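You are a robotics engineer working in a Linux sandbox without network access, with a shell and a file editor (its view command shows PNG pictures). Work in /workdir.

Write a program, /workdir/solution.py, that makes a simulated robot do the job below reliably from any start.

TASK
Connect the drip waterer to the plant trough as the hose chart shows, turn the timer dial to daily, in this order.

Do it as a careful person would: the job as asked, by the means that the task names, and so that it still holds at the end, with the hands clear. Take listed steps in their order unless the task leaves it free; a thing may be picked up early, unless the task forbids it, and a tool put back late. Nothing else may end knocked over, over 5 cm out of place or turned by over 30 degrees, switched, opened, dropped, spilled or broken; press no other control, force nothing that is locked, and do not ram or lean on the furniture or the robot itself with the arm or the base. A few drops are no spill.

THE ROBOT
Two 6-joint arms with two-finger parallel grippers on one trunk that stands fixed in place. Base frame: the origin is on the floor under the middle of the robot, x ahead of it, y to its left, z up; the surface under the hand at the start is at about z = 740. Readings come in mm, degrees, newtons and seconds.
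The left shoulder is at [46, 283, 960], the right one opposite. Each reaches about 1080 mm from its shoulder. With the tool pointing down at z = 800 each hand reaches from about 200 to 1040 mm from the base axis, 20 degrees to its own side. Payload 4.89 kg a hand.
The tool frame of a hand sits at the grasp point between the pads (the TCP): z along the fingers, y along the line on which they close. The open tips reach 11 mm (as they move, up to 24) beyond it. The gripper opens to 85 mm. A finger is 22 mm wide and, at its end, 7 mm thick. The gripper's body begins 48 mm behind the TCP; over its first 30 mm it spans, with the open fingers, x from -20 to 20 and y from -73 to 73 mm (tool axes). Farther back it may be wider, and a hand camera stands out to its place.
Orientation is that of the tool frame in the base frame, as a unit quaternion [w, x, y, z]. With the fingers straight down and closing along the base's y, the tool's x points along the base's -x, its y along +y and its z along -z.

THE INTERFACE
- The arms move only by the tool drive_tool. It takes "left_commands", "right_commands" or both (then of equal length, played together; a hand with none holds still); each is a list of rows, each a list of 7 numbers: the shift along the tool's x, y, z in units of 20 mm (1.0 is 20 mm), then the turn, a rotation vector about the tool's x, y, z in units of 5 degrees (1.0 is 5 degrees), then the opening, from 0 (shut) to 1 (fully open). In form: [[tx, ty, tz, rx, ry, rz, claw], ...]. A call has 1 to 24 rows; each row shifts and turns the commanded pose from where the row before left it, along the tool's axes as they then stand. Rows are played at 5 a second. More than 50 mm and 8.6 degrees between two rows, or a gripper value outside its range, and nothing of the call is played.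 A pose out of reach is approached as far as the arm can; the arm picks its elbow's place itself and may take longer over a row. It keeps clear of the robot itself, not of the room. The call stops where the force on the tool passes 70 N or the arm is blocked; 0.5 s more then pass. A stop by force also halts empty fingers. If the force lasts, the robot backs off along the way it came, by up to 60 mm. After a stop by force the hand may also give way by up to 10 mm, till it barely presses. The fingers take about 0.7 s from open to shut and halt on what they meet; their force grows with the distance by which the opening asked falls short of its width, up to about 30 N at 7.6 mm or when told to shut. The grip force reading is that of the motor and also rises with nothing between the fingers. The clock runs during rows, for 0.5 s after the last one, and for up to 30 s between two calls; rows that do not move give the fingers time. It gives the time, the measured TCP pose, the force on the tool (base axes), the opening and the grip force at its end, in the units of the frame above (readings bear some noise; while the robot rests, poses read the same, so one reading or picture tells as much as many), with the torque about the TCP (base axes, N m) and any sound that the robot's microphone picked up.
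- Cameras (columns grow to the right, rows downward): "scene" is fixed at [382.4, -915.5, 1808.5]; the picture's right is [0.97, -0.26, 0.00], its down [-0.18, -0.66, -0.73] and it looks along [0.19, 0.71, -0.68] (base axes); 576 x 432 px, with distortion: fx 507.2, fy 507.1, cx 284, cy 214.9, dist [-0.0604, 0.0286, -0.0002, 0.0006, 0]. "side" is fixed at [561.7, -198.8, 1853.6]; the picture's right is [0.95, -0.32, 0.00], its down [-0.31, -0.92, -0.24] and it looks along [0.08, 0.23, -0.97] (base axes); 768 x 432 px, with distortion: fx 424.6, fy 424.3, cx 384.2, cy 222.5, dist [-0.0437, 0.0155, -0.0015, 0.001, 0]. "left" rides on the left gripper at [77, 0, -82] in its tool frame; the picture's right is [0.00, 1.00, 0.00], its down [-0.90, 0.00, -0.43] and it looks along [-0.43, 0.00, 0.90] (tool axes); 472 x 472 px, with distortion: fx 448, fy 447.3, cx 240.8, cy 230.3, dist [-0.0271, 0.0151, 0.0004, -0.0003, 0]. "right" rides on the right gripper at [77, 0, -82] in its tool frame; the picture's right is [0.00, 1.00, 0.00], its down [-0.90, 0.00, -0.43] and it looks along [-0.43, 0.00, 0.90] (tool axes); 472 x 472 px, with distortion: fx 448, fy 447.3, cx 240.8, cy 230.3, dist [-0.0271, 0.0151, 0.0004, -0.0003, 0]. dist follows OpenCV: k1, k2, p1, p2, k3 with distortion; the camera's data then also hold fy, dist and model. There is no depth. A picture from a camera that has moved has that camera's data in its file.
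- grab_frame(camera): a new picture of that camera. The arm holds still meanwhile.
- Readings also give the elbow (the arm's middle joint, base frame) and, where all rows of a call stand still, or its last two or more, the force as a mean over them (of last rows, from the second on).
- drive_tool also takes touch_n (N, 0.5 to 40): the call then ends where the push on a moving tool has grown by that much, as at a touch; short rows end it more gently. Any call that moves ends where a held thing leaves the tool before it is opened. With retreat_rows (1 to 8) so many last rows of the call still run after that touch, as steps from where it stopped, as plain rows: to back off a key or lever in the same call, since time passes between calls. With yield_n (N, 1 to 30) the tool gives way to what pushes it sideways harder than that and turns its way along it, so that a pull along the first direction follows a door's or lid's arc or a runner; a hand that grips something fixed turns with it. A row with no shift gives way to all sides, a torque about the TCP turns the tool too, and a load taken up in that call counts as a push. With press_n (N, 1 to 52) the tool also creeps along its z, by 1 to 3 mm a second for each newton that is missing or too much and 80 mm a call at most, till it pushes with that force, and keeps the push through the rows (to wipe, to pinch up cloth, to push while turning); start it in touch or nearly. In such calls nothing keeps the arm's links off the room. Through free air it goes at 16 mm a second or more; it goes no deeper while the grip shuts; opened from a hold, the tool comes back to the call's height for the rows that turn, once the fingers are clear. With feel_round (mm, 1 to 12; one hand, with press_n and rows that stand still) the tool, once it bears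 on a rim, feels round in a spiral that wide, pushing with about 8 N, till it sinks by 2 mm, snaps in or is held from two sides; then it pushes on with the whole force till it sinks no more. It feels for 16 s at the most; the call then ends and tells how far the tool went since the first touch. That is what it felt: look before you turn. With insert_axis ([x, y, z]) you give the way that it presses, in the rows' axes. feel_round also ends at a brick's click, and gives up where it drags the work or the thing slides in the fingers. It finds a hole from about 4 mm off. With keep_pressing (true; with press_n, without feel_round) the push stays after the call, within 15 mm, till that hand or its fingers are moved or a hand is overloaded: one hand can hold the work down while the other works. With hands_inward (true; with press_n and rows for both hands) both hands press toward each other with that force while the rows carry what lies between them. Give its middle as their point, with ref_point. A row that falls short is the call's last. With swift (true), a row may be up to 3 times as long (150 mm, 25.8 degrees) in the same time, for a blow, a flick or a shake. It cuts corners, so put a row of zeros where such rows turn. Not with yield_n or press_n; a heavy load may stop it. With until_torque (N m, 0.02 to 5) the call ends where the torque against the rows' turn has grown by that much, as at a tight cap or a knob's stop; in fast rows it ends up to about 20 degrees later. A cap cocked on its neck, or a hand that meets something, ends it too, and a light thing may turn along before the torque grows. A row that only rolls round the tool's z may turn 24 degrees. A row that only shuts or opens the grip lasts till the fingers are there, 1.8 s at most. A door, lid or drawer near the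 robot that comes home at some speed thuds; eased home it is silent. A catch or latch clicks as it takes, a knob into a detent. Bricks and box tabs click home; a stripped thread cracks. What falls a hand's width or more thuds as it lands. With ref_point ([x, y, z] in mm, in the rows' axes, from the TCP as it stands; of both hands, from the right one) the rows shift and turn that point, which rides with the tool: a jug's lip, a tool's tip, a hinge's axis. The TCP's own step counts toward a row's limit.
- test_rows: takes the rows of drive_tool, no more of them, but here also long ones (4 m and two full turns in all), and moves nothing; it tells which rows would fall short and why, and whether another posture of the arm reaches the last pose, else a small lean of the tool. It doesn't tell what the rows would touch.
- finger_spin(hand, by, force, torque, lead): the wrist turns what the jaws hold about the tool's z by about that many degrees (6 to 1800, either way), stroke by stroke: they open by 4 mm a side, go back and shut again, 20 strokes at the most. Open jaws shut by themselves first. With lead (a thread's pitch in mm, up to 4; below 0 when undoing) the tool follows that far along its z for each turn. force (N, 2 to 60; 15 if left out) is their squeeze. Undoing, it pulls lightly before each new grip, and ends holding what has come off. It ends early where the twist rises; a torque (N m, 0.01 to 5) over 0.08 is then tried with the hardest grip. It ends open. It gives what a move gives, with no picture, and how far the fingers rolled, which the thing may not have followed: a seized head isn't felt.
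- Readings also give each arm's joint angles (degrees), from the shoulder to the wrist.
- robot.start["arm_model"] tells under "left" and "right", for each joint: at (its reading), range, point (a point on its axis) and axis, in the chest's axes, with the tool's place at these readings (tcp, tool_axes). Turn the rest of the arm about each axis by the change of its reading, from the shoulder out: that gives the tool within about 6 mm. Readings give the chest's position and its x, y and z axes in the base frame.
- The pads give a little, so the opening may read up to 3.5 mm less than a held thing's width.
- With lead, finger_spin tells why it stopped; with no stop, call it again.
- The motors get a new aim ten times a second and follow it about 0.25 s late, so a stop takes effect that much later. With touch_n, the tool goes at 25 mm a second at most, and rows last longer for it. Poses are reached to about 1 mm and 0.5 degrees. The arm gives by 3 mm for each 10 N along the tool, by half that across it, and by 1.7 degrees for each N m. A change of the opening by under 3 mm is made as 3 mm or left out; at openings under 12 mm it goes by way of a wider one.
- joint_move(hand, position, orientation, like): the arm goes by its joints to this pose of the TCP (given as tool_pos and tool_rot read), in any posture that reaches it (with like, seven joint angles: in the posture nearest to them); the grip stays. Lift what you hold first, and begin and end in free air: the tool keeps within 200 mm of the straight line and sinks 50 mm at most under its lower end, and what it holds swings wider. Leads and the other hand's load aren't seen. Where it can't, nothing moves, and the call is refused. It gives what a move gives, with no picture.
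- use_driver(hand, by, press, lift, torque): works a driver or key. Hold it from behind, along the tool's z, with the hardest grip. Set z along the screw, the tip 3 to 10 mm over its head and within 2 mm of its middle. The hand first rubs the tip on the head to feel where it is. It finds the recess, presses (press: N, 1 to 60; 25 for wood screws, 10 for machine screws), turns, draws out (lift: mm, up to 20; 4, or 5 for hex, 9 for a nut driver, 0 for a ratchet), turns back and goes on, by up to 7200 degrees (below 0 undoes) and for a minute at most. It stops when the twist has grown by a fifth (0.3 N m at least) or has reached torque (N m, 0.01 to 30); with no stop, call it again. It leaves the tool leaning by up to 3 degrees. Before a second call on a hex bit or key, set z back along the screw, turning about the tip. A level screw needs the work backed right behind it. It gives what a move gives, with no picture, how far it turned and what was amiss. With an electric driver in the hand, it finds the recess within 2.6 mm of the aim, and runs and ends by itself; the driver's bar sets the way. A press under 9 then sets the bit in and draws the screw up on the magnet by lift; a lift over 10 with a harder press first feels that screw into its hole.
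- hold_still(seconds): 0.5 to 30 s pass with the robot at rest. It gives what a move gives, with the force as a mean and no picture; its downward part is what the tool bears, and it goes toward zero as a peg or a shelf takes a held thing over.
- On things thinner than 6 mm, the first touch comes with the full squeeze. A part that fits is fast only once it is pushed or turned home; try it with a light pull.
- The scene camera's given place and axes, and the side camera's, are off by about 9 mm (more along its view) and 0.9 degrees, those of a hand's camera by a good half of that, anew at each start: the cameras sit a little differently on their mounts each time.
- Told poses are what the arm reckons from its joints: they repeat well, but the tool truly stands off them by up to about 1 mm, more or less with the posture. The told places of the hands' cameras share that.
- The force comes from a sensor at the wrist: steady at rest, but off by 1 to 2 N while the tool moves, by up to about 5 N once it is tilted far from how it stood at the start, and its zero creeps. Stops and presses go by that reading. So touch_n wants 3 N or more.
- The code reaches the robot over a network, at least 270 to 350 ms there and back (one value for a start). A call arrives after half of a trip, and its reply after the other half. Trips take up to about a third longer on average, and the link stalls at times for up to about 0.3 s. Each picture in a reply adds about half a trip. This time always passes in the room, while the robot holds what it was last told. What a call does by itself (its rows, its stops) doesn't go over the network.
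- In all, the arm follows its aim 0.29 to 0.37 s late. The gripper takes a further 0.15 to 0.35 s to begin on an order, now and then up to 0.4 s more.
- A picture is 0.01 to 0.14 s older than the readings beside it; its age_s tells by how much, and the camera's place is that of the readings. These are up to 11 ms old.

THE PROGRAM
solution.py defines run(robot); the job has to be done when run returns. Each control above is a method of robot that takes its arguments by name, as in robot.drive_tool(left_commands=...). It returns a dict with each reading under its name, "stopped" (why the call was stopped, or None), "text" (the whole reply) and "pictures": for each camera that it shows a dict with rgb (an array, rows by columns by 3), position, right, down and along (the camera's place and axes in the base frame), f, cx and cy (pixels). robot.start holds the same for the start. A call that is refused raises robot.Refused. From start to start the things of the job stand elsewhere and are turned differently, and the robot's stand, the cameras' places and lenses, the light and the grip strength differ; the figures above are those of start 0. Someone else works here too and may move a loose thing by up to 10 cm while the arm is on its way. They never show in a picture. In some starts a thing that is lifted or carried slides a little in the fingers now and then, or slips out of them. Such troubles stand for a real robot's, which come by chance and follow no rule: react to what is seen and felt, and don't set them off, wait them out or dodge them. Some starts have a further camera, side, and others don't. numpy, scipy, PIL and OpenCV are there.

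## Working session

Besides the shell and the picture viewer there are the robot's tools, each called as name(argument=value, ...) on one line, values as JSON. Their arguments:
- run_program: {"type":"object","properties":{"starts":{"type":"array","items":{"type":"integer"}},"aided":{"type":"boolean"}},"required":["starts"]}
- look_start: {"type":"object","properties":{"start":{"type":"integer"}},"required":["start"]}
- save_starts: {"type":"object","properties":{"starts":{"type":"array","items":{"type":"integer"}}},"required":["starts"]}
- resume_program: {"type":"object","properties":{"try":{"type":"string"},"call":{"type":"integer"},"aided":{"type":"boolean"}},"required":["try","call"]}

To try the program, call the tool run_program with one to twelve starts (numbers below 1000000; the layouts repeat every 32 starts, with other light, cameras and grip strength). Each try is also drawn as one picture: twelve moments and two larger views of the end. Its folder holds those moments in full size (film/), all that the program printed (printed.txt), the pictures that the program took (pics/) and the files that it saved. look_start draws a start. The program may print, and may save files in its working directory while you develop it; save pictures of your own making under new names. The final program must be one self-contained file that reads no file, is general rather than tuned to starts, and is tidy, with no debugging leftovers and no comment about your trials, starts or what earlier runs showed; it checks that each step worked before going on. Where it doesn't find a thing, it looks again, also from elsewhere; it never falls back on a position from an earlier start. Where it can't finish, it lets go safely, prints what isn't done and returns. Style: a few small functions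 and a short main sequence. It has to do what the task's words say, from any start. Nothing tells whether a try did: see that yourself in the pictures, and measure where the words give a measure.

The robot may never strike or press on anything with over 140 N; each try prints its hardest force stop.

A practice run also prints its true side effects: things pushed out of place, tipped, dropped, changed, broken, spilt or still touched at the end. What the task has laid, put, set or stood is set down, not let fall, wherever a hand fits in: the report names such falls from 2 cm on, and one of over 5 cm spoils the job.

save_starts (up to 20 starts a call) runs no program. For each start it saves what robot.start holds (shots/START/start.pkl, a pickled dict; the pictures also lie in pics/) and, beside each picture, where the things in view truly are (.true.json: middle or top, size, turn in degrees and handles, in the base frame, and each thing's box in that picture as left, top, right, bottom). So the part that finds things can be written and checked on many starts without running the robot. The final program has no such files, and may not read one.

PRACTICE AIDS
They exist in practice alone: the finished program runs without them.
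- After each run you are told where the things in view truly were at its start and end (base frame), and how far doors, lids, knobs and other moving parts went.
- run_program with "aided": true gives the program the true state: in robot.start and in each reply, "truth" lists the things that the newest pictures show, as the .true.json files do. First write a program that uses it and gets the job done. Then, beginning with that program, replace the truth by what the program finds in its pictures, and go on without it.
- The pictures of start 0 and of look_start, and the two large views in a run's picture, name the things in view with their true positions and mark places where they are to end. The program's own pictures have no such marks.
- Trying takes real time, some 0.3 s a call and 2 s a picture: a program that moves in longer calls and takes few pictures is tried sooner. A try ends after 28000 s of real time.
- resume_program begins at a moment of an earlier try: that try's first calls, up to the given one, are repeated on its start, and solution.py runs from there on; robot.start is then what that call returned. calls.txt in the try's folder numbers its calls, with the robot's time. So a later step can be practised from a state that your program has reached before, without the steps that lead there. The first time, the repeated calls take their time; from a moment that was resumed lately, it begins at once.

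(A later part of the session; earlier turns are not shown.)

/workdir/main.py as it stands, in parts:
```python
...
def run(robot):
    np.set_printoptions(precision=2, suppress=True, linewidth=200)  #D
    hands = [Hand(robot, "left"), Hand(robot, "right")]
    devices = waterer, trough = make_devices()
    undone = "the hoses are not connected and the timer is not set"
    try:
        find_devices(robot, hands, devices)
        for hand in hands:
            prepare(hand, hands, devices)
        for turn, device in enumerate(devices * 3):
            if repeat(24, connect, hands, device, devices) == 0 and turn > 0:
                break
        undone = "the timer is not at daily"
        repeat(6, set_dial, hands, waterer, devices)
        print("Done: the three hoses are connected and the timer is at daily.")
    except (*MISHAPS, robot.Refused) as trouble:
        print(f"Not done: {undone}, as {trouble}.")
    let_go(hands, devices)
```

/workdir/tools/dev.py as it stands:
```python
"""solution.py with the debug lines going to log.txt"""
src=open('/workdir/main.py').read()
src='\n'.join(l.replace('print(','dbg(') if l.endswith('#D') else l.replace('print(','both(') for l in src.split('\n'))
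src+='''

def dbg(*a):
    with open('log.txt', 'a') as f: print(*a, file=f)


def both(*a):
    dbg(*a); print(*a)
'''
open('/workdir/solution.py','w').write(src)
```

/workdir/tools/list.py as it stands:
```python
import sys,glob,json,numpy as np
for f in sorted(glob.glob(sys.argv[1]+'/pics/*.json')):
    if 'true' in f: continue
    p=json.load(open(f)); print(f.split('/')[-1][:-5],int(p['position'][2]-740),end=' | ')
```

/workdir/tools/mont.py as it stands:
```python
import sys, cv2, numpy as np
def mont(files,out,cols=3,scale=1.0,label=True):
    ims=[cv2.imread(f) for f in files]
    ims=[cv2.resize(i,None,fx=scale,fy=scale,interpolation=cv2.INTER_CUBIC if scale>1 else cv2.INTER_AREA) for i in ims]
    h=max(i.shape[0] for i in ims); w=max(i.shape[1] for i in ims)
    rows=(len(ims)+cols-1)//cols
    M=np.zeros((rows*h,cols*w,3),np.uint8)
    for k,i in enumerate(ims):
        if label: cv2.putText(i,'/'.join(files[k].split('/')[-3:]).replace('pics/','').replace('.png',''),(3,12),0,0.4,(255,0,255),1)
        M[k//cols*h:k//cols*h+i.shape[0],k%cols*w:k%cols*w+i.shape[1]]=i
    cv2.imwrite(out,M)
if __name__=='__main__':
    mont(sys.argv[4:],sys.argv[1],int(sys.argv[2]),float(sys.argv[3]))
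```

run_program(starts=[53,85,44,58,35,48,52,55,63,32])

```text
start 53: the program ran to its end; ended at 515 s after 233 calls; force stops 0; side effects: none; picture: runs/024_start53/film.png
truly, at the start (base frame, mm): yellow hose middle [619.0, -12.0, 744.0]; yellow connector middle [414.0, 191.0, 747.0], turned 39.0 degrees; yellow connector middle [823.0, -216.0, 747.0], turned 38.0 degrees; red hose middle [525.0, -47.0, 744.0]; red connector middle [326.0, 162.0, 747.0], turned 39.0 degrees; red connector middle [724.0, -256.0, 747.0], turned 37.0 degrees; blue hose middle [721.0, -59.0, 744.0]; blue connector middle [540.0, 165.0, 747.0], turned 33.0 degrees; blue connector middle [902.0, -284.0, 747.0], turned 29.0 degrees; timer dial middle [623.0, 226.0, 879.0], turned to 0.0 degrees (shut 0.0, open 180.0); drip waterer middle [650.0, 227.0, 805.0], turned -25.0 degrees
truly, at the end (base frame, mm): yellow hose middle [666.0, -29.0, 759.0]; yellow connector middle [566.0, 193.0, 778.0], turned -87.0 degrees; yellow connector middle [897.0, -84.0, 778.0], turned 75.0 degrees; red hose middle [605.0, 1.0, 759.0]; red connector middle [622.0, 167.0, 778.0], turned -55.0 degrees; red connector middle [771.0, 58.0, 778.0], turned 60.0 degrees; blue hose middle [688.0, -59.0, 757.0]; blue connector middle [678.0, 141.0, 778.0], turned -157.0 degrees; blue connector middle [834.0, -13.0, 778.0], turned -103.0 degrees; timer dial middle [623.0, 226.0, 879.0], turned to 90.3 degrees (shut 0.0, open 180.0); drip waterer middle [650.0, 227.0, 805.0], turned -25.0 degrees; hose chart middle [950.0, 226.0, 873.0], turned -46.0 degrees; plant trough middle [884.0, 31.0, 815.0], turned -48.0 degrees
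truly, parts that move: timer dial turns from 0 (shut) to 180 (open) degrees: 0 at the start, 0 to 90.3 on the way, 90.3 at the end; kit box lid flap turns from 90 (shut) to 0 (open) degrees: 0 at the start, 0 to 0 on the way, 0 at the end; kit box left lid wing turns from 90 (shut) to 0 (open) degrees: 0 at the start, 0 to 0 on the way, 0 at the end; kit box lid turns from 90 (shut) to 0 (open) degrees: 0 at the start, 0 to 0 on the way, 0 at the end; kit box right lid wing turns from 90 (shut) to 0 (open) degrees: 0 at the start, 0 to 0 on the way, 0 at the end; kit box back wall turns from 90 (shut) to 0 (open) degrees: -0 at the start, -0 to -0 on the way, -0 at the end
Done: the three hoses are connected and the timer is at daily.

start 85: the program ran to its end; ended at 534 s after 229 calls; force stops 0; side effects: none; picture: runs/024_start85/film.png
truly, at the start (base frame, mm): yellow hose middle [619.0, -12.0, 744.0]; yellow connector middle [414.0, 191.0, 747.0], turned 39.0 degrees; yellow connector middle [823.0, -216.0, 747.0], turned 38.0 degrees; red hose middle [525.0, -47.0, 744.0]; red connector middle [326.0, 162.0, 747.0], turned 39.0 degrees; red connector middle [724.0, -256.0, 747.0], turned 37.0 degrees; blue hose middle [721.0, -59.0, 744.0]; blue connector middle [540.0, 165.0, 747.0], turned 33.0 degrees; blue connector middle [902.0, -284.0, 747.0], turned 29.0 degrees; timer dial middle [623.0, 226.0, 879.0], turned to 0.0 degrees (shut 0.0, open 180.0); drip waterer middle [650.0, 227.0, 805.0], turned -25.0 degrees
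truly, at the end (base frame, mm): yellow hose middle [666.0, -29.0, 759.0]; yellow connector middle [566.0, 193.0, 778.0], turned -173.0 degrees; yellow connector middle [897.0, -84.0, 778.0], turned 98.0 degrees; red hose middle [604.0, 2.0, 759.0]; red connector middle [622.0, 167.0, 778.0], turned -100.0 degrees; red connector middle [771.0, 58.0, 778.0], turned 66.0 degrees; blue hose middle [694.0, -60.0, 757.0]; blue connector middle [678.0, 141.0, 778.0], turned -174.0 degrees; blue connector middle [834.0, -13.0, 778.0], turned 74.0 degrees; timer dial middle [623.0, 226.0, 879.0], turned to 90.4 degrees (shut 0.0, open 180.0); drip waterer middle [650.0, 227.0, 805.0], turned -25.0 degrees; hose chart middle [950.0, 226.0, 873.0], turned -46.0 degrees; plant trough middle [884.0, 31.0, 815.0], turned -49.0 degrees
truly, parts that move: timer dial turns from 0 (shut) to 180 (open) degrees: 0 at the start, 0 to 90.4 on the way, 90.4 at the end; kit box lid flap turns from 90 (shut) to 0 (open) degrees: 0 at the start, 0 to 0 on the way, 0 at the end; kit box left lid wing turns from 90 (shut) to 0 (open) degrees: 0 at the start, 0 to 0 on the way, 0 at the end; kit box lid turns from 90 (shut) to 0 (open) degrees: 0 at the start, 0 to 0 on the way, 0 at the end; kit box right lid wing turns from 90 (shut) to 0 (open) degrees: 0 at the start, 0 to 0 on the way, 0 at the end; kit box back wall turns from 90 (shut) to 0 (open) degrees: -0 at the start, -0 to -0 on the way, -0 at the end
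Done: the three hoses are connected and the timer is at daily.

start 44: the program ran to its end; ended at 687 s after 296 calls; force stops 0; side effects: none; picture: runs/024_start44/film.png
truly, at the start (base frame, mm): yellow hose middle [395.0, -320.0, 744.0]; yellow connector middle [405.0, -37.0, 747.0], turned -18.0 degrees; yellow connector middle [477.0, -588.0, 748.0], turned 122.0 degrees; red hose middle [328.0, -417.0, 744.0]; red connector middle [337.0, -129.0, 747.0], turned -5.0 degrees; red connector middle [324.0, -706.0, 747.0], turned -5.0 degrees; blue hose middle [446.0, -391.0, 744.0]; blue connector middle [429.0, -103.0, 747.0], turned -4.0 degrees; blue connector middle [463.0, -679.0, 747.0], turned -8.0 degrees; timer dial middle [539.0, -186.0, 879.0], turned to 0.0 degrees (shut 0.0, open 180.0); drip waterer middle [554.0, -209.0, 805.0], turned -85.0 degrees; plant trough middle [563.0, -511.0, 815.0], turned -88.0 degrees
truly, at the end (base frame, mm): yellow hose middle [395.0, -386.0, 760.0]; yellow connector middle [482.0, -154.0, 778.0], turned 127.0 degrees; yellow connector middle [500.0, -608.0, 778.0], turned 51.0 degrees; red hose middle [348.0, -321.0, 757.0]; red connector middle [488.0, -215.0, 778.0], turned 174.0 degrees; red connector middle [493.0, -419.0, 778.0], turned -57.0 degrees; blue hose middle [374.0, -412.0, 758.0]; blue connector middle [493.0, -276.0, 778.0], turned -100.0 degrees; blue connector middle [497.0, -514.0, 778.0], turned 97.0 degrees; timer dial middle [539.0, -186.0, 879.0], turned to 90.4 degrees (shut 0.0, open 180.0); drip waterer middle [554.0, -209.0, 805.0], turned -85.0 degrees; plant trough middle [563.0, -511.0, 815.0], turned -88.0 degrees; hose chart middle [797.0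, -470.0, 873.0], turned -91.0 degrees
truly, parts that move: timer dial turns from 0 (shut) to 180 (open) degrees: 0 at the start, 0 to 90.4 on the way, 90.4 at the end; kit box lid flap turns from 90 (shut) to 0 (open) degrees: 0 at the start, 0 to 0 on the way, 0 at the end; kit box left lid wing turns from 90 (shut) to 0 (open) degrees: 0 at the start, 0 to 0 on the way, 0 at the end; kit box lid turns from 90 (shut) to 0 (open) degrees: 0 at the start, 0 to 0 on the way, 0 at the end; kit box right lid wing turns from 90 (shut) to 0 (open) degrees: 0 at the start, 0 to 0 on the way, 0 at the end
Trying again: the blue hose does not lie free where it was seen.
Trying again: the blue hose does not lie free where it was seen.
Trying again: the blue hose does not lie free where it was seen.
Trying again: the blue hose does not lie free where it was seen.
Done: the three hoses are connected and the timer is at daily.

start 58: the program ran to its end; ended at 629 s after 242 calls; force stops 0; side effects: none; picture: runs/024_start58/film.png
truly, at the start (base frame, mm): yellow hose middle [406.0, -538.0, 744.0]; yellow connector middle [432.0, -251.0, 747.0], turned -11.0 degrees; yellow connector middle [380.0, -825.0, 747.0], turned -12.0 degrees; red hose middle [327.0, -416.0, 744.0]; red connector middle [348.0, -128.0, 747.0], turned -9.0 degrees; red connector middle [307.0, -703.0, 747.0], turned -11.0 degrees; blue hose middle [471.0, -386.0, 744.0]; blue connector middle [474.0, -97.0, 747.0], turned -7.0 degrees; blue connector middle [468.0, -674.0, 747.0], turned -10.0 degrees; timer dial middle [536.0, -267.0, 879.0], turned to 0.0 degrees (shut 0.0, open 180.0)
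truly, at the end (base frame, mm): yellow hose middle [387.0, -441.0, 759.0]; yellow connector middle [482.0, -230.0, 778.0], turned -171.0 degrees; yellow connector middle [510.0, -652.0, 778.0], turned 78.0 degrees; red hose middle [396.0, -434.0, 756.0]; red connector middle [483.0, -292.0, 778.0], turned -138.0 degrees; red connector middle [536.0, -465.0, 778.0], turned 83.0 degrees; blue hose middle [362.0, -456.0, 758.0]; blue connector middle [485.0, -354.0, 778.0], turned 115.0 degrees; blue connector middle [523.0, -558.0, 778.0], turned 97.0 degrees; timer dial middle [536.0, -267.0, 879.0], turned to 89.8 degrees (shut 0.0, open 180.0); drip waterer middle [550.0, -290.0, 805.0], turned -89.0 degrees; hose chart middle [790.0, -445.0, 873.0], turned -89.0 degrees; plant trough middle [589.0, -568.0, 815.0], turned -98.0 degrees
truly, parts that move: timer dial turns from 0 (shut) to 180 (open) degrees: 0 at the start, 0 to 89.8 on the way, 89.8 at the end; kit box lid flap turns from 90 (shut) to 0 (open) degrees: 0 at the start, 0 to 0 on the way, 0 at the end; kit box left lid wing turns from 90 (shut) to 0 (open) degrees: 0 at the start, 0 to 0 on the way, 0 at the end; kit box lid turns from 90 (shut) to 0 (open) degrees: 0 at the start, 0 to 0 on the way, 0 at the end; kit box right lid wing turns from 90 (shut) to 0 (open) degrees: 0 at the start, 0 to 0 on the way, 0 at the end
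Done: the three hoses are connected and the timer is at daily.

start 35: the program ran to its end; ended at 594 s after 250 calls; force stops 0; side effects: none; picture: runs/024_start35/film.png
truly, at the start (base frame, mm): yellow hose middle [402.0, -383.0, 746.0]; yellow connector middle [318.0, -107.0, 748.0], turned 109.0 degrees; yellow connector middle [469.0, -664.0, 747.0], turned -4.0 degrees; red hose middle [333.0, -304.0, 744.0]; red connector middle [360.0, -17.0, 747.0], turned -13.0 degrees; red connector middle [314.0, -592.0, 747.0], turned -15.0 degrees; blue hose middle [406.0, -340.0, 744.0]; blue connector middle [419.0, -52.0, 747.0], turned -7.0 degrees; blue connector middle [394.0, -627.0, 747.0], turned -8.0 degrees; timer dial middle [533.0, -140.0, 879.0], turned to 0.0 degrees (shut 0.0, open 180.0); drip waterer middle [552.0, -160.0, 805.0], turned -74.0 degrees
truly, at the end (base frame, mm): yellow hose middle [409.0, -360.0, 761.0]; yellow connector middle [471.0, -119.0, 778.0], turned 127.0 degrees; yellow connector middle [529.0, -564.0, 778.0], turned 97.0 degrees; red hose middle [352.0, -297.0, 758.0]; red connector middle [488.0, -178.0, 778.0], turned -114.0 degrees; red connector middle [499.0, -378.0, 778.0], turned 93.0 degrees; blue hose middle [375.0, -393.0, 756.0]; blue connector middle [505.0, -238.0, 778.0], turned 177.0 degrees; blue connector middle [514.0, -471.0, 778.0], turned 109.0 degrees; timer dial middle [533.0, -140.0, 879.0], turned to 90.3 degrees (shut 0.0, open 180.0); drip waterer middle [552.0, -160.0, 805.0], turned -74.0 degrees; hose chart middle [786.0, -331.0, 873.0], turned -93.0 degrees; plant trough middle [580.0, -460.0, 815.0], turned -81.0 degrees
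truly, parts that move: timer dial turns from 0 (shut) to 180 (open) degrees: 0 at the start, 0 to 90.3 on the way, 90.3 at the end; kit box lid flap turns from 90 (shut) to 0 (open) degrees: 0 at the start, 0 to 0 on the way, 0 at the end; kit box left lid wing turns from 90 (shut) to 0 (open) degrees: 0 at the start, 0 to 0 on the way, 0 at the end; kit box lid turns from 90 (shut) to 0 (open) degrees: 0 at the start, 0 to 0 on the way, 0 at the end; kit box right lid wing turns from 90 (shut) to 0 (open) degrees: 0 at the start, 0 to 0 on the way, 0 at the end; kit box back wall turns from 90 (shut) to 0 (open) degrees: -0 at the start, -0 to -0 on the way, -0 at the end
Trying again: the left hand fell short.
Done: the three hoses are connected and the timer is at daily.

start 48: the program ran to its end; ended at 434 s after 197 calls; force stops 0; side effects: none; picture: runs/024_start48/film.png
truly, at the start (base frame, mm): yellow hose middle [472.0, 35.0, 744.0]; yellow connector middle [437.0, 322.0, 747.0], turned 1.0 degrees; yellow connector middle [507.0, -251.0, 747.0], turned 0.0 degrees; red hose middle [389.0, 27.0, 744.0]; red connector middle [392.0, 315.0, 747.0], turned -5.0 degrees; red connector middle [386.0, -262.0, 747.0], turned -8.0 degrees; blue hose middle [568.0, -33.0, 744.0]; blue connector middle [548.0, 255.0, 747.0], turned -2.0 degrees; blue connector middle [590.0, -321.0, 747.0], turned -5.0 degrees; timer dial middle [715.0, 164.0, 879.0], turned to 0.0 degrees (shut 0.0, open 180.0); drip waterer middle [735.0, 145.0, 805.0], turned -71.0 degrees
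truly, at the end (base frame, mm): yellow hose middle [544.0, -35.0, 757.0]; yellow connector middle [652.0, 182.0, 778.0], turned -96.0 degrees; yellow connector middle [655.0, -236.0, 778.0], turned 71.0 degrees; red hose middle [581.0, 26.0, 760.0]; red connector middle [672.0, 124.0, 778.0], turned -74.0 degrees; red connector middle [671.0, -47.0, 778.0], turned 87.0 degrees; blue hose middle [534.0, -46.0, 758.0]; blue connector middle [692.0, 65.0, 778.0], turned 109.0 degrees; blue connector middle [663.0, -142.0, 778.0], turned 89.0 degrees; timer dial middle [715.0, 164.0, 879.0], turned to 90.4 degrees (shut 0.0, open 180.0); drip waterer middle [735.0, 145.0, 805.0], turned -71.0 degrees; hose chart middle [938.0, -54.0, 873.0], turned -92.0 degrees; plant trough middle [729.0, -147.0, 815.0], turned -95.0 degrees
truly, parts that move: timer dial turns from 0 (shut) to 180 (open) degrees: 0 at the start, 0 to 90.4 on the way, 90.4 at the end; kit box lid flap turns from 90 (shut) to 0 (open) degrees: 0 at the start, 0 to 0 on the way, 0 at the end; kit box left lid wing turns from 90 (shut) to 0 (open) degrees: 0 at the start, 0 to 0 on the way, 0 at the end; kit box lid turns from 90 (shut) to 0 (open) degrees: 0 at the start, 0 to 0 on the way, 0 at the end; kit box right lid wing turns from 90 (shut) to 0 (open) degrees: 0 at the start, 0 to 0 on the way, 0 at the end
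Done: the three hoses are connected and the timer is at daily.

start 52: the program ran to its end; ended at 465 s after 209 calls; force stops 0; side effects: none; picture: runs/024_start52/film.png
truly, at the start (base frame, mm): yellow hose middle [566.0, 69.0, 744.0]; yellow connector middle [373.0, 284.0, 747.0], turned 36.0 degrees; yellow connector middle [759.0, -146.0, 747.0], turned 35.0 degrees; red hose middle [521.0, 0.0, 744.0]; red connector middle [334.0, 219.0, 747.0], turned 36.0 degrees; red connector middle [709.0, -219.0, 747.0], turned 34.0 degrees; blue hose middle [692.0, 104.0, 744.0]; blue connector middle [484.0, 304.0, 747.0], turned 40.0 degrees; blue connector middle [900.0, -95.0, 747.0], turned 37.0 degrees; timer dial middle [603.0, 317.0, 879.0], turned to 0.0 degrees (shut 0.0, open 180.0); drip waterer middle [630.0, 314.0, 805.0], turned -35.0 degrees
truly, at the end (base frame, mm): yellow hose middle [629.0, 71.0, 760.0]; yellow connector middle [541.0, 295.0, 778.0], turned -169.0 degrees; yellow connector middle [853.0, 8.0, 778.0], turned 101.0 degrees; red hose middle [557.0, 96.0, 758.0]; red connector middle [592.0, 260.0, 778.0], turned 159.0 degrees; red connector middle [721.0, 143.0, 778.0], turned 108.0 degrees; blue hose middle [646.0, 32.0, 756.0]; blue connector middle [643.0, 224.0, 778.0], turned -137.0 degrees; blue connector middle [787.0, 76.0, 778.0], turned 76.0 degrees; timer dial middle [603.0, 317.0, 879.0], turned to 90.1 degrees (shut 0.0, open 180.0); drip waterer middle [630.0, 314.0, 805.0], turned -35.0 degrees; hose chart middle [882.0, 375.0, 873.0], turned -48.0 degrees; plant trough middle [835.0, 122.0, 815.0], turned -46.0 degrees
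truly, parts that move: timer dial turns from 0 (shut) to 180 (open) degrees: 0 at the start, 0 to 90.1 on the way, 90.1 at the end; kit box lid flap turns from 90 (shut) to 0 (open) degrees: 0 at the start, 0 to 0 on the way, 0 at the end; kit box left lid wing turns from 90 (shut) to 0 (open) degrees: 0 at the start, 0 to 0 on the way, 0 at the end; kit box lid turns from 90 (shut) to 0 (open) degrees: 0 at the start, 0 to 0 on the way, 0 at the end; kit box right lid wing turns from 90 (shut) to 0 (open) degrees: 0 at the start, 0 to 0 on the way, 0 at the end; kit box right back ear turns from 90 (shut) to 0 (open) degrees: 0 at the start, 0 to 0 on the way, 0 at the end
Done: the three hoses are connected and the timer is at daily.

start 55: the program ran to its end; ended at 466 s after 212 calls; force stops 0; side effects: none; picture: runs/024_start55/film.png
truly, at the start (base frame, mm): yellow hose middle [667.0, 91.0, 744.0]; yellow connector middle [420.0, 241.0, 747.0], turned 47.0 degrees; yellow connector middle [914.0, -58.0, 747.0], turned 49.0 degrees; red hose middle [585.0, -47.0, 744.0]; red connector middle [356.0, 128.0, 747.0], turned 48.0 degrees; red connector middle [815.0, -221.0, 747.0], turned 45.0 degrees; blue hose middle [708.0, -5.0, 744.0]; blue connector middle [486.0, 179.0, 747.0], turned 45.0 degrees; blue connector middle [923.0, -197.0, 747.0], turned 34.0 degrees; timer dial middle [678.0, 257.0, 879.0], turned to 0.0 degrees (shut 0.0, open 180.0); drip waterer middle [704.0, 251.0, 805.0], turned -41.0 degrees
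truly, at the end (base frame, mm): yellow hose middle [724.0, 31.0, 757.0]; yellow connector middle [614.0, 241.0, 778.0], turned 179.0 degrees; yellow connector middle [957.0, -34.0, 778.0], turned 61.0 degrees; red hose middle [655.0, 39.0, 757.0]; red connector middle [660.0, 201.0, 778.0], turned -83.0 degrees; red connector middle [826.0, 103.0, 778.0], turned 129.0 degrees; blue hose middle [709.0, -12.0, 758.0]; blue connector middle [707.0, 160.0, 778.0], turned -128.0 degrees; blue connector middle [892.0, 34.0, 778.0], turned 116.0 degrees; timer dial middle [678.0, 257.0, 879.0], turned to 90.0 degrees (shut 0.0, open 180.0); drip waterer middle [704.0, 251.0, 805.0], turned -41.0 degrees; hose chart middle [987.0, 280.0, 873.0], turned -45.0 degrees; plant trough middle [940.0, 80.0, 815.0], turned -46.0 degrees
truly, parts that move: timer dial turns from 0 (shut) to 180 (open) degrees: 0 at the start, 0 to 90 on the way, 90 at the end; kit box lid flap turns from 90 (shut) to 0 (open) degrees: 0 at the start, 0 to 0 on the way, 0 at the end; kit box left lid wing turns from 90 (shut) to 0 (open) degrees: 0 at the start, 0 to 0 on the way, 0 at the end; kit box lid turns from 90 (shut) to 0 (open) degrees: 0 at the start, 0 to 0 on the way, 0 at the end
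Done: the three hoses are connected and the timer is at daily.

start 63: the program ran to its end; ended at 531 s after 238 calls; force stops 0; side effects: none; picture: runs/024_start63/film.png
truly, at the start (base frame, mm): yellow hose middle [567.0, 158.0, 745.0]; yellow connector middle [335.0, 327.0, 747.0], turned 50.0 degrees; yellow connector middle [823.0, 37.0, 748.0], turned 177.0 degrees; red hose middle [618.0, -47.0, 744.0]; red connector middle [385.0, 122.0, 747.0], turned 50.0 degrees; red connector middle [853.0, -215.0, 747.0], turned 47.0 degrees; blue hose middle [644.0, 82.0, 746.0]; blue connector middle [402.0, 239.0, 747.0], turned -123.0 degrees; blue connector middle [870.0, -94.0, 747.0], turned -116.0 degrees; timer dial middle [558.0, 282.0, 879.0], turned to 0.0 degrees (shut 0.0, open 180.0); drip waterer middle [585.0, 277.0, 805.0], turned -39.0 degrees
truly, at the end (base frame, mm): yellow hose middle [612.0, 60.0, 764.0]; yellow connector middle [495.0, 264.0, 778.0], turned -84.0 degrees; yellow connector middle [852.0, 16.0, 778.0], turned 134.0 degrees; red hose middle [550.0, 68.0, 757.0]; red connector middle [543.0, 225.0, 778.0], turned 166.0 degrees; red connector middle [716.0, 148.0, 778.0], turned 135.0 degrees; blue hose middle [601.0, 23.0, 757.0]; blue connector middle [591.0, 186.0, 778.0], turned -59.0 degrees; blue connector middle [784.0, 82.0, 778.0], turned 154.0 degrees; timer dial middle [558.0, 282.0, 879.0], turned to 90.1 degrees (shut 0.0, open 180.0); drip waterer middle [585.0, 277.0, 805.0], turned -39.0 degrees; plant trough middle [831.0, 130.0, 815.0], turned -44.0 degrees; hose chart middle [883.0, 379.0, 873.0], turned -46.0 degrees
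truly, parts that move: timer dial turns from 0 (shut) to 180 (open) degrees: 0 at the start, 0 to 90.1 on the way, 90.1 at the end; kit box lid flap turns from 90 (shut) to 0 (open) degrees: 0 at the start, 0 to 0 on the way, 0 at the end; kit box left lid wing turns from 90 (shut) to 0 (open) degrees: 0 at the start, 0 to 0 on the way, 0 at the end; kit box lid turns from 90 (shut) to 0 (open) degrees: 0 at the start, 0 to 0 on the way, 0 at the end; kit box right lid wing turns from 90 (shut) to 0 (open) degrees: 0 at the start, 0 to 0 on the way, 0 at the end
Done: the three hoses are connected and the timer is at daily.

start 32: the program ran to its end; ended at 711 s after 303 calls; force stops 0; side effects: none; picture: runs/024_start32/film.png
truly, at the start (base frame, mm): yellow hose middle [582.0, 15.0, 744.0]; yellow connector middle [582.0, 304.0, 747.0], turned -6.0 degrees; yellow connector middle [581.0, -273.0, 747.0], turned -7.0 degrees; red hose middle [502.0, -22.0, 744.0]; red connector middle [513.0, 266.0, 747.0], turned -7.0 degrees; red connector middle [492.0, -310.0, 747.0], turned -9.0 degrees; blue hose middle [636.0, -65.0, 744.0]; blue connector middle [604.0, 221.0, 747.0], turned 0.0 degrees; blue connector middle [669.0, -352.0, 747.0], turned -3.0 degrees; timer dial middle [709.0, 201.0, 879.0], turned to 0.0 degrees (shut 0.0, open 180.0); drip waterer middle [723.0, 177.0, 805.0], turned -89.0 degrees; plant trough middle [713.0, -109.0, 815.0], turned -85.0 degrees
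truly, at the end (base frame, mm): yellow hose middle [561.0, 10.0, 764.0]; yellow connector middle [655.0, 237.0, 778.0], turned 99.0 degrees; yellow connector middle [654.0, -208.0, 778.0], turned 87.0 degrees; red hose middle [502.0, 81.0, 761.0]; red connector middle [656.0, 176.0, 778.0], turned 91.0 degrees; red connector middle [639.0, -19.0, 778.0], turned 94.0 degrees; blue hose middle [512.0, -9.0, 756.0]; blue connector middle [658.0, 114.0, 778.0], turned 103.0 degrees; blue connector middle [646.0, -114.0, 778.0], turned 106.0 degrees; timer dial middle [709.0, 201.0, 879.0], turned to 90.1 degrees (shut 0.0, open 180.0); drip waterer middle [723.0, 177.0, 805.0], turned -89.0 degrees; plant trough middle [713.0, -109.0, 815.0], turned -85.0 degrees; hose chart middle [972.0, -34.0, 873.0], turned -84.0 degrees
truly, parts that move: timer dial turns from 0 (shut) to 180 (open) degrees: 0 at the start, 0 to 90.1 on the way, 90.1 at the end; kit box lid flap turns from 90 (shut) to 0 (open) degrees: 0 at the start, 0 to 0 on the way, 0 at the end; kit box left lid wing turns from 90 (shut) to 0 (open) degrees: 0 at the start, 0 to 0 on the way, 0 at the end; kit box lid turns from 90 (shut) to 0 (open) degrees: 0 at the start, 0 to 0 on the way, 0 at the end; kit box right lid wing turns from 90 (shut) to 0 (open) degrees: 0 at the start, 0 to 0 on the way, 0 at the end
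Trying again: the blue hose does not lie free where it was seen.
Trying again: the blue hose does not lie free where it was seen.
Trying again: the blue hose does not lie free where it was seen.
Done: the three hoses are connected and the timer is at daily.
```

```bash
cd /workdir; for f in runs/024_*/log.txt; do grep -E "^   hole" $f | awk -v f=$f '$3<0.9{print f, $0}'; done; grep -h -A2 -E "hole (FERN|IVY|MOSS) 0.[0-6]" runs/024_start53/log.txt | head -20; grep -h PUSH runs/024_*/log.txt | awk '{print $4,$5}' | sort | uniq -c; grep -B3 "does not lie free" runs/024_start44/log.txt runs/024_start32/log.txt | cut -c1-230
```

```text
runs/024_start32/log.txt    hole MOSS 0.89 0.17 [-1.6  0.4]
runs/024_start35/log.txt    hole IVY 0.74 0.43 [1.2 1.6]
runs/024_start48/log.txt    hole IVY 0.53 0.32 [-0.4 -0.4]
runs/024_start52/log.txt    hole IVY 0.88 0.22 [-8.4 -3.6]
runs/024_start53/log.txt    hole FERN 0.78 0.2 [-2.  0.]
runs/024_start53/log.txt    hole IVY 0.64 0.19 [-2.4  0. ]
runs/024_start53/log.txt    hole MOSS 0.66 0.23 [-2.4 -0.4]
runs/024_start55/log.txt    hole IVY 0.89 0.22 [-6.8 -0.8]
runs/024_start58/log.txt    hole FERN 0.87 0.31 [-2.4  0. ]
runs/024_start63/log.txt    hole HIGH 0.89 0.22 [ 2.4 -0.8]
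runs/024_start63/log.txt    hole FERN 0.81 0.26 [-8.8 -3.2]
runs/024_start85/log.txt    hole IVY 0.86 0.23 [-0.4  0. ]
runs/024_start85/log.txt    hole MOSS 0.83 0.2 [-0.8  0. ]
   hole IVY 0.64 0.19 [-2.4  0. ]
   hole IVY 0.99 0.23 [-2.4  0. ]
   held yellow expected [1.3 0.  3.8 0. ] seat [ 3.6  1.7  3.7 -0.5] 0.99 0.32 0.93
--
   hole MOSS 0.66 0.23 [-2.4 -0.4]
   hole MOSS 0.92 0.22 [-3.2  0. ]
   held blue expected [2.2 0.  1.7 0. ] seat [5.  1.8 1.5 4.2] 0.82 0.33 0.71
     60 0 19
runs/024_start44/log.txt-   test left [ 330. -452.  890.   92.    0.    0.] row 6: joint 3 at its end 
runs/024_start44/log.txt-   SHIFT blue right [ 371. -446.  740.  -76.    0.    0.] 244 0  bundled [ 370. -386.  740. -106.    0.    0.] end [ 473. -667.  -77.] 
runs/024_start44/log.txt-   close hose [-2.  -0.5  0.   0.   0.   0. ] 2.0 -11.9 25.9
runs/024_start44/log.txt:Trying again: the blue hose does not lie free where it was seen.
--
runs/024_start44/log.txt-   test left [ 330. -451.  890.   92.    0.    0.] row 6: joint 3 at its end 
runs/024_start44/log.txt-   SHIFT blue right [ 371. -445.  740.  -77.    0.    0.] 244 0  bundled [ 370. -385.  740. -107.    0.    0.] end [ 473. -667.  -77.] 
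runs/024_start44/log.txt-   close hose [-2.  -0.7  0.   0.   0.   0. ] 4.0 -12.0 25.8
runs/024_start44/log.txt:Trying again: the blue hose does not lie free where it was seen.
--
runs/024_start44/log.txt-   test left [ 330. -452.  890.   92.    0.    0.] row 6: joint 3 at its end 
runs/024_start44/log.txt-   SHIFT blue right [ 371. -446.  740.  -77.    0.    0.] 244 0  bundled [ 370. -386.  740. -107.    0.    0.] end [ 473. -667.  -77.] 
runs/024_start44/log.txt-   close hose [-2.4 -0.7  0.   0.   0.   0. ] 3.0 -12.0 25.9
runs/024_start44/log.txt:Trying again: the blue hose does not lie free where it was seen.
--
runs/024_start44/log.txt-   test left [ 330. -452.  890.   92.    0.    0.] row 6: joint 3 at its end 
runs/024_start44/log.txt-   SHIFT blue right [ 371. -446.  740.  -77.    0.    0.] 244 0  bundled [ 370. -386.  740. -107.    0.    0.] end [ 473. -667.  -77.] 
runs/024_start44/log.txt-   close hose [-2.4 -0.5  0.   0.   0.   0. ] 3.0 -12.0 25.8
runs/024_start44/log.txt:Trying again: the blue hose does not lie free where it was seen.
--
runs/024_start32/log.txt-   plan blue left [611. 220. 743.  76.  15.   0.] room -11.8 gap -9.4
runs/024_start32/log.txt-   SHIFT blue right [588.  -7. 745. -49.  25.   0.] 232 25   [459. -42. 745. -74.  25.   0.] end [612. 224.  76.] 
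runs/024_start32/log.txt-   close hose [0.2 1.5 0.  0.  0.  0. ] -2.0 -11.9 18.6
runs/024_start32/log.txt:Trying again: the blue hose does not lie free where it was seen.
--
runs/024_start32/log.txt-   plan blue left [611. 220. 743.  76.  15.   0.] room -12.0 gap -8.8
runs/024_start32/log.txt-   SHIFT blue right [588.  -7. 740. -28.   0.   0.] 232 45   [459. -42. 740. -73.   0.   0.] end [612. 224.  76.] 
runs/024_start32/log.txt-   close hose [0.7 0.7 0.  0.  0.  0. ] -0.0 -12.0 11.1
runs/024_start32/log.txt:Trying again: the blue hose does not lie free where it was seen.
--
runs/024_start32/log.txt-   order {'blue': 18, 'yellow': 39, 'red': 70}
runs/024_start32/log.txt-   SHIFT blue right [589. -11. 740. -25.   0.   0.] 244 45   [508. -48. 740. -55.   0.   0.] end [612. 224.  76.] 
runs/024_start32/log.txt-   close hose [0.9 0.6 0.  0.  0.  0. ] -1.0 -11.9 11.8
runs/024_start32/log.txt:Trying again: the blue hose does not lie free where it was seen.
```

View /workdir/runs/024_start53/film.png

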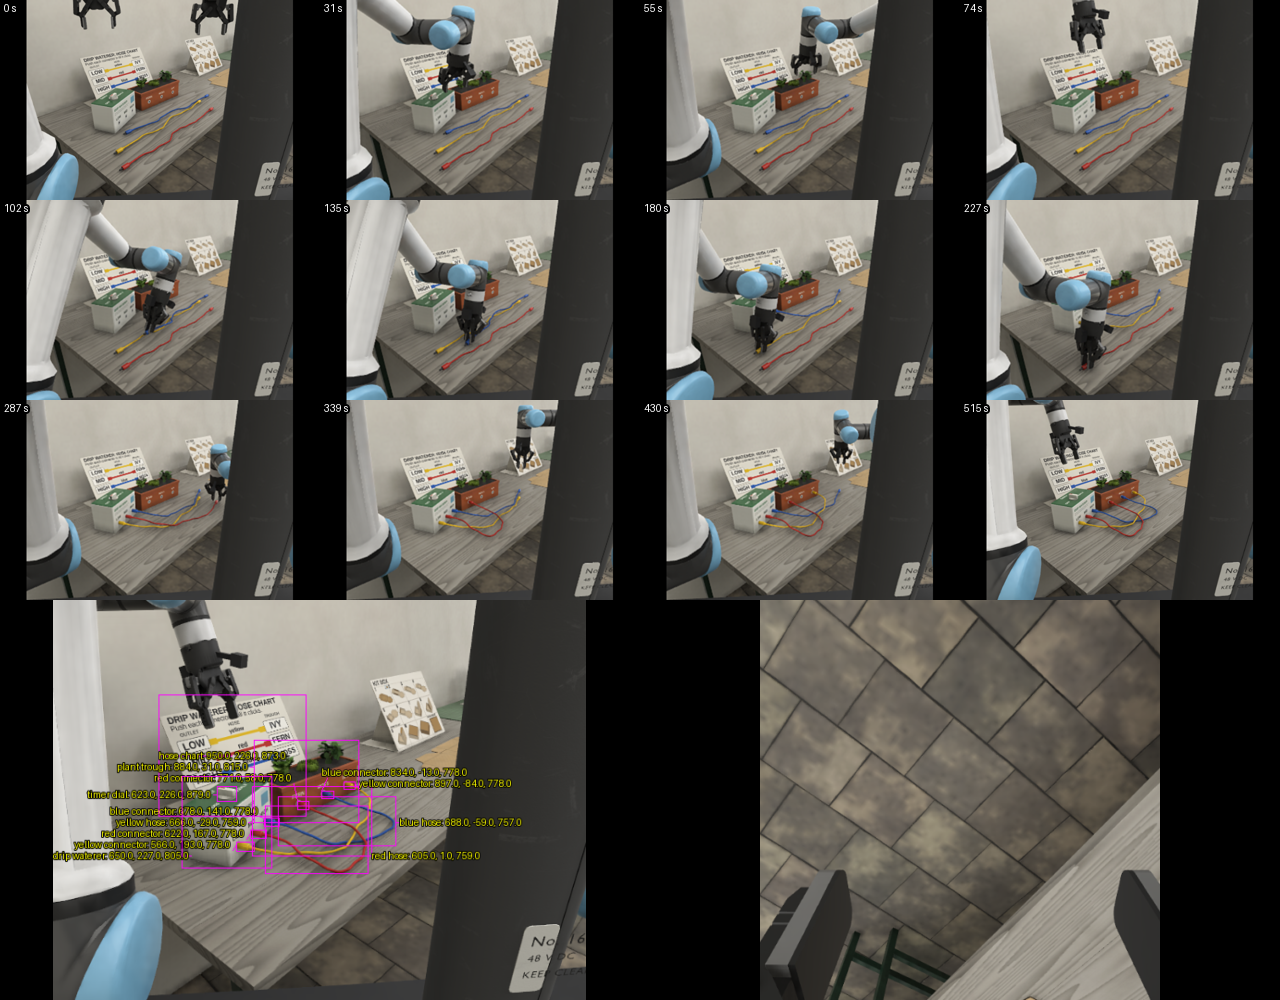

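```bash
cd /workdir && for f in runs/02[1234]_*/log.txt; do echo -n "$(basename $(dirname $f)):$(grep -c 'SURVEY waterer' $f)/$(grep -c 'SURVEY trough' $f) "; done; echo; grep -E "SURVEY|PLUG|SHIFT|Trying|order" runs/024_start44/log.txt | cut -c1-200; python3 tools/list.py runs/024_start44; grep -E "SURVEY|PLUG|SHIFT|Trying|order" runs/024_start32/log.txt | cut -c1-200 | head -40;  python3 tools/list.py runs/024_start32
```

```text
022_start36:6/5 022_start37:6/4 022_start38:5/4 022_start41:5/11 022_start42:6/5 022_start43:6/5 022_start46:5/5 022_start47:6/6 022_start49:7/4 022_start54:6/5 022_start64:10/6 022_start65:5/7 023_start40:5/5 023_start50:7/5 023_start51:5/5 023_start53:5/24 023_start56:6/5 023_start59:5/5 023_start61:6/11 023_start62:6/4 023_start73:5/8 023_start96:12/5 024_start32:12/5 024_start35:7/5 024_start44:6/9 024_start48:5/4 024_start52:6/4 024_start53:6/5 024_start55:5/5 024_start58:7/5 024_start63:5/6 024_start85:6/5 
SURVEY waterer set() 64.7
   order {'blue': 33, 'red': 55, 'yellow': 107}
   SHIFT blue left [ 428. -104.  745.  -85.   25.    0.] 0 0   [ 284. -109.  745. -100.   25.    0.] end [ 428. -104.   95.] 
SURVEY waterer set() 116.6
   order {'red': 55, 'yellow': 107, 'blue': 132}
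   PLUG red left goal [-90.  -0.  51.] [15.  0.]
SURVEY waterer {'red'} 169.1
   order {'yellow': 107, 'blue': 160}
   PLUG yellow right goal [-90.  62.  51.] [15.  0.]
SURVEY waterer {'red', 'yellow'} 229.3
   order {'blue': -245}
   PLUG blue left goal [-90. -62.  51.] [15.  0.]
SURVEY waterer {'blue', 'red', 'yellow'} 296.6
SURVEY trough set() 302.2
   order {'red': -190, 'blue': -61, 'yellow': -59}
   PLUG red right goal [-58.  95.  38.] [15. -0.]
SURVEY trough {'red'} 365.8
   order {'blue': -61, 'yellow': -59}
   SHIFT blue right [ 371. -446.  740.  -76.    0.    0.] 244 0  bundled [ 370. -386.  740. -106.    0.    0.] end [ 473. -667.  -77.] 
Trying again: the blue hose does not lie free where it was seen.
SURVEY trough {'red'} 400.7
   order {'blue': -61, 'yellow': -59}
   SHIFT blue right [ 371. -445.  740.  -77.    0.    0.] 244 0  bundled [ 370. -385.  740. -107.    0.    0.] end [ 473. -667.  -77.] 
Trying again: the blue hose does not lie free where it was seen.
SURVEY trough {'red'} 434.8
   order {'blue': -61, 'yellow': -59}
   SHIFT blue right [ 371. -446.  740.  -77.    0.    0.] 244 0  bundled [ 370. -386.  740. -107.    0.    0.] end [ 473. -667.  -77.] 
Trying again: the blue hose does not lie free where it was seen.
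SURVEY trough {'red'} 466.1
   order {'blue': -61, 'yellow': -59}
   SHIFT blue right [ 371. -446.  740.  -77.    0.    0.] 244 0  bundled [ 370. -386.  740. -107.    0.    0.] end [ 473. -667.  -77.] 
Trying again: the blue hose does not lie free where it was seen.
SURVEY trough {'red'} 494.4
   order {'yellow': -59, 'blue': -61}
   SHIFT yellow right [ 439. -563.  740.  -42.    0.    0.] 52 0  bundled [ 360. -565.  740.  -42.    0.    0.] end [ 477. -600.  -46.] 
SURVEY trough {'red'} 535.0
   order {'yellow': -173, 'blue': -139}
   PLUG yellow right goal [-90. -95.  51.] [15. -0.]
SURVEY trough {'red', 'yellow'} 581.9
   order {'blue': -102}
   PLUG blue right goal [-90.  -0.  51.] [ 9. -0.]
SURVEY trough {'blue', 'red', 'yellow'} 636.9
SURVEY waterer {'blue', 'red', 'yellow'} 640.0
000_left 521 | 000_right 503 | 000_scene 840 | 000_side 1096 | 005_left 459 | 010_right 458 | 016_left 356 | 020_left 268 | 026_left 152 | 031_right 357 | 035_right 265 | 039_right 266 | 044_right 152 | 050_left 456 | 057_left 142 | 073_left 460 | 078_left 159 | 087_left 133 | 089_left 117 | 097_left 459 | 102_left 459 | 109_right 158 | 117_right 132 | 119_right 114 | 129_left 457 | 133_left 459 | 138_left 160 | 147_left 133 | 149_left 117 | 158_left 459 | 163_right 459 | 168_right 158 | 177_right 119 | 179_right 115 | 187_right 458 | 203_right 179 | 208_right 458 | 222_right 180 | 228_right 458 | 240_right 181 | 245_right 458 | 255_right 179 | 260_right 458 | 264_right 179 | 276_right 458 | 281_right 159 | 288_right 132 | 290_right 115 | 298_right 458 | 302_right 167 | 311_right 142 | 313_right 126 | 320_right 457 | 325_left 459 | 329_right 394 | 340_right 399 | SURVEY waterer set() 62.6
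   order {'blue': 21, 'red': 53, 'yellow': 53}
   SHIFT blue left [612. 133. 745. -44.  25.   0.] 88 45   [532. 136. 745. -89.  25.   0.] end [603. 221.  97.] 
SURVEY waterer set() 105.5
   order {'blue': 48, 'red': 60, 'yellow': 68}
   SHIFT blue left [537. 118. 740. -85.   0.   0.] 112 0  bundled [ 585.  116.  740. -115.    0.    0.] end [521. 228.  98.] 
SURVEY waterer set() 150.0
   order {'blue': 18, 'yellow': 38, 'red': 69}
   SHIFT blue right [588.  -7. 745. -49.  25.   0.] 232 25   [459. -42. 745. -74.  25.   0.] end [612. 224.  76.] 
Trying again: the blue hose does not lie free where it was seen.
SURVEY waterer set() 174.8
   order {'blue': 18, 'yellow': 38, 'red': 69}
   SHIFT blue right [588.  -7. 740. -28.   0.   0.] 232 45   [459. -42. 740. -73.   0.   0.] end [612. 224.  76.] 
Trying again: the blue hose does not lie free where it was seen.
SURVEY waterer set() 200.8
   order {'blue': 18, 'yellow': 39, 'red': 70}
   SHIFT blue right [589. -11. 740. -25.   0.   0.] 244 45   [508. -48. 740. -55.   0.   0.] end [612. 224.  76.] 
Trying again: the blue hose does not lie free where it was seen.
SURVEY waterer set() 227.8
   order {'blue': 18, 'yellow': 38, 'red': 69}
   SHIFT blue left [ 590.  151.  740. -112.    0.    0.] 76 0  bundled [526. 153. 740. -97.   0.   0.] end [613. 224.  76.] 
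SURVEY waterer set() 275.7
   order {'red': 70, 'yellow': 75, 'blue': 45}
   SHIFT red left [498. 143. 740.  81.   0.   0.] 124 0   [463.  44. 740.  81.   0.   0.] end [499. 267.  96.] 
SURVEY waterer set() 318.9
   order {'yellow': 75, 'red': 99, 'blue': 45}
   PLUG yellow left goal [-90.  62.  51.] [15.  0.]
SURVEY waterer {'yellow'} 367.4
   order {'red': 99, 'blue': 71}
   PLUG blue left goal [-90. -62.  51.] [15.  0.]
SURVEY waterer {'yellow', 'blue'} 416.1
   order {'red': 99}
   PLUG red left goal [-90.  -0.  51.] [15.  0.]
SURVEY waterer {'red', 'yellow', 'blue'} 462.3
SURVEY trough set() 465.6
   order {'red': -192, 'yellow': -84, 'blue': -56}
   PLUG red right goal [-90.  95.  51.] [15. -0.]
SURVEY trough {'red'} 528.0
   order {'yellow': -84, 'blue': -56}
   PLUG yellow right goal [-90. -95.  51.] [15. -0.]
000_left 525 | 000_right 533 | 000_scene 388 | 000_side 1109 | 005_left 459 | 010_right 457 | 015_left 357 | 019_left 267 | 022_left 267 | 028_left 153 | 033_right 356 | 036_right 265 | 040_right 265 | 045_right 152 | 050_left 458 | 056_left 143 | 071_left 458 | 076_left 181 | 091_left 459 | 097_right 141 | 104_left 460 | 111_right 179 | 118_left 459 | 124_right 180 | 130_left 459 | 135_left 180 | 149_left 459 | 153_left 180 | 166_left 460 | 171_left 160 | 180_left 133 | 182_left 114 | 189_left 459 | 194_left 160 | 203_left 133 | 205_left 115 | 213_left 459 | 217_left 160 | 225_left 133 | 227_left 116 | 234_left 460 | 239_right 457 | 242_right 457 | 246_right 158 | 255_right 131 | 257_right 114 | 265_right 457 | 268_right 458 | 272_right 158 | 280_right 131 | 282_right 115 | 289_right 457 | 293_right 458 | 297_right 180 | 309_right 458 | 313_right 158 | 321_right 132 | 323_right 115 | 330_right 457 | 334_left 458 | 337_left 400 | 348_left 399 | 
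```

```bash
cd /workdir && P=runs/024_start44/pics; Q=runs/024_start32/pics; python3 tools/mont.py view/a.png 3 1.1 $P/187_right.png $P/203_right.png $P/260_right.png $Q/050_left.png $Q/091_left.png $Q/097_right.png
```

```text
(no output)
```

View /workdir/view/a.png

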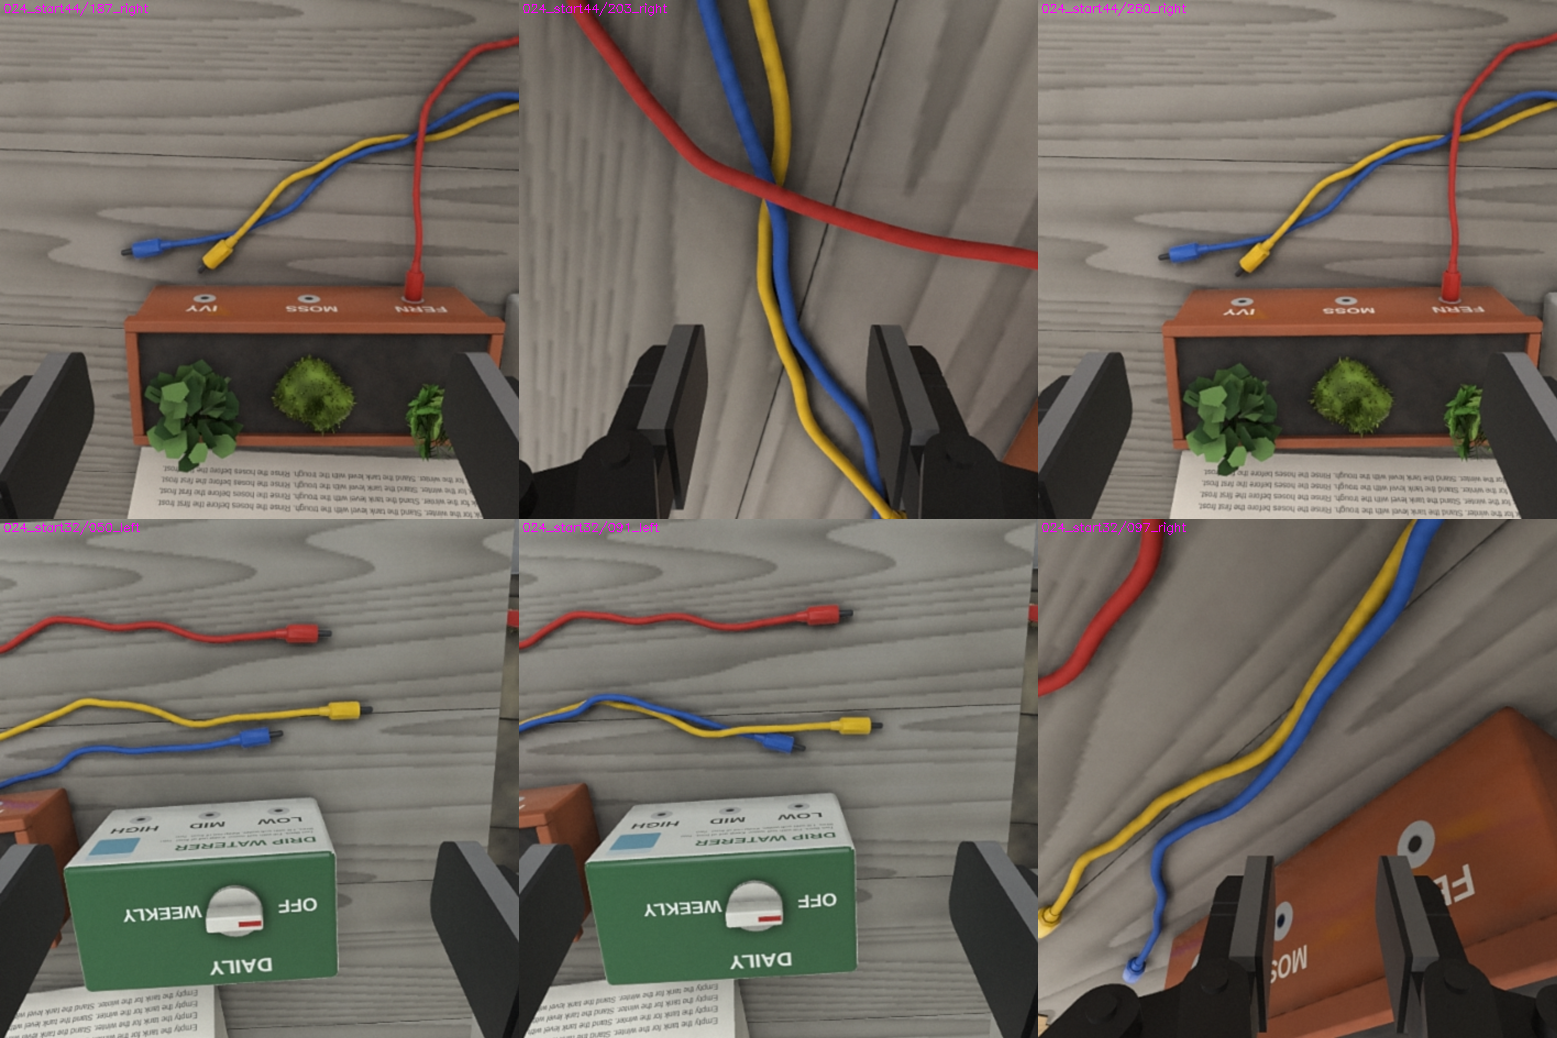

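```bash
cd /workdir && sed -i 's/if repeat(24, connect/if repeat(30, connect/' main.py && python3 tools/dev.py && python3 -m py_compile solution.py && python3 -c "print([n%32 for n in (32002, 64003, 128004, 256008, 512012, 96013, 320025, 640026, 960029, 160000, 800009, 480010)])"
```

```text
[2, 3, 4, 8, 12, 13, 25, 26, 29, 0, 9, 10]
```

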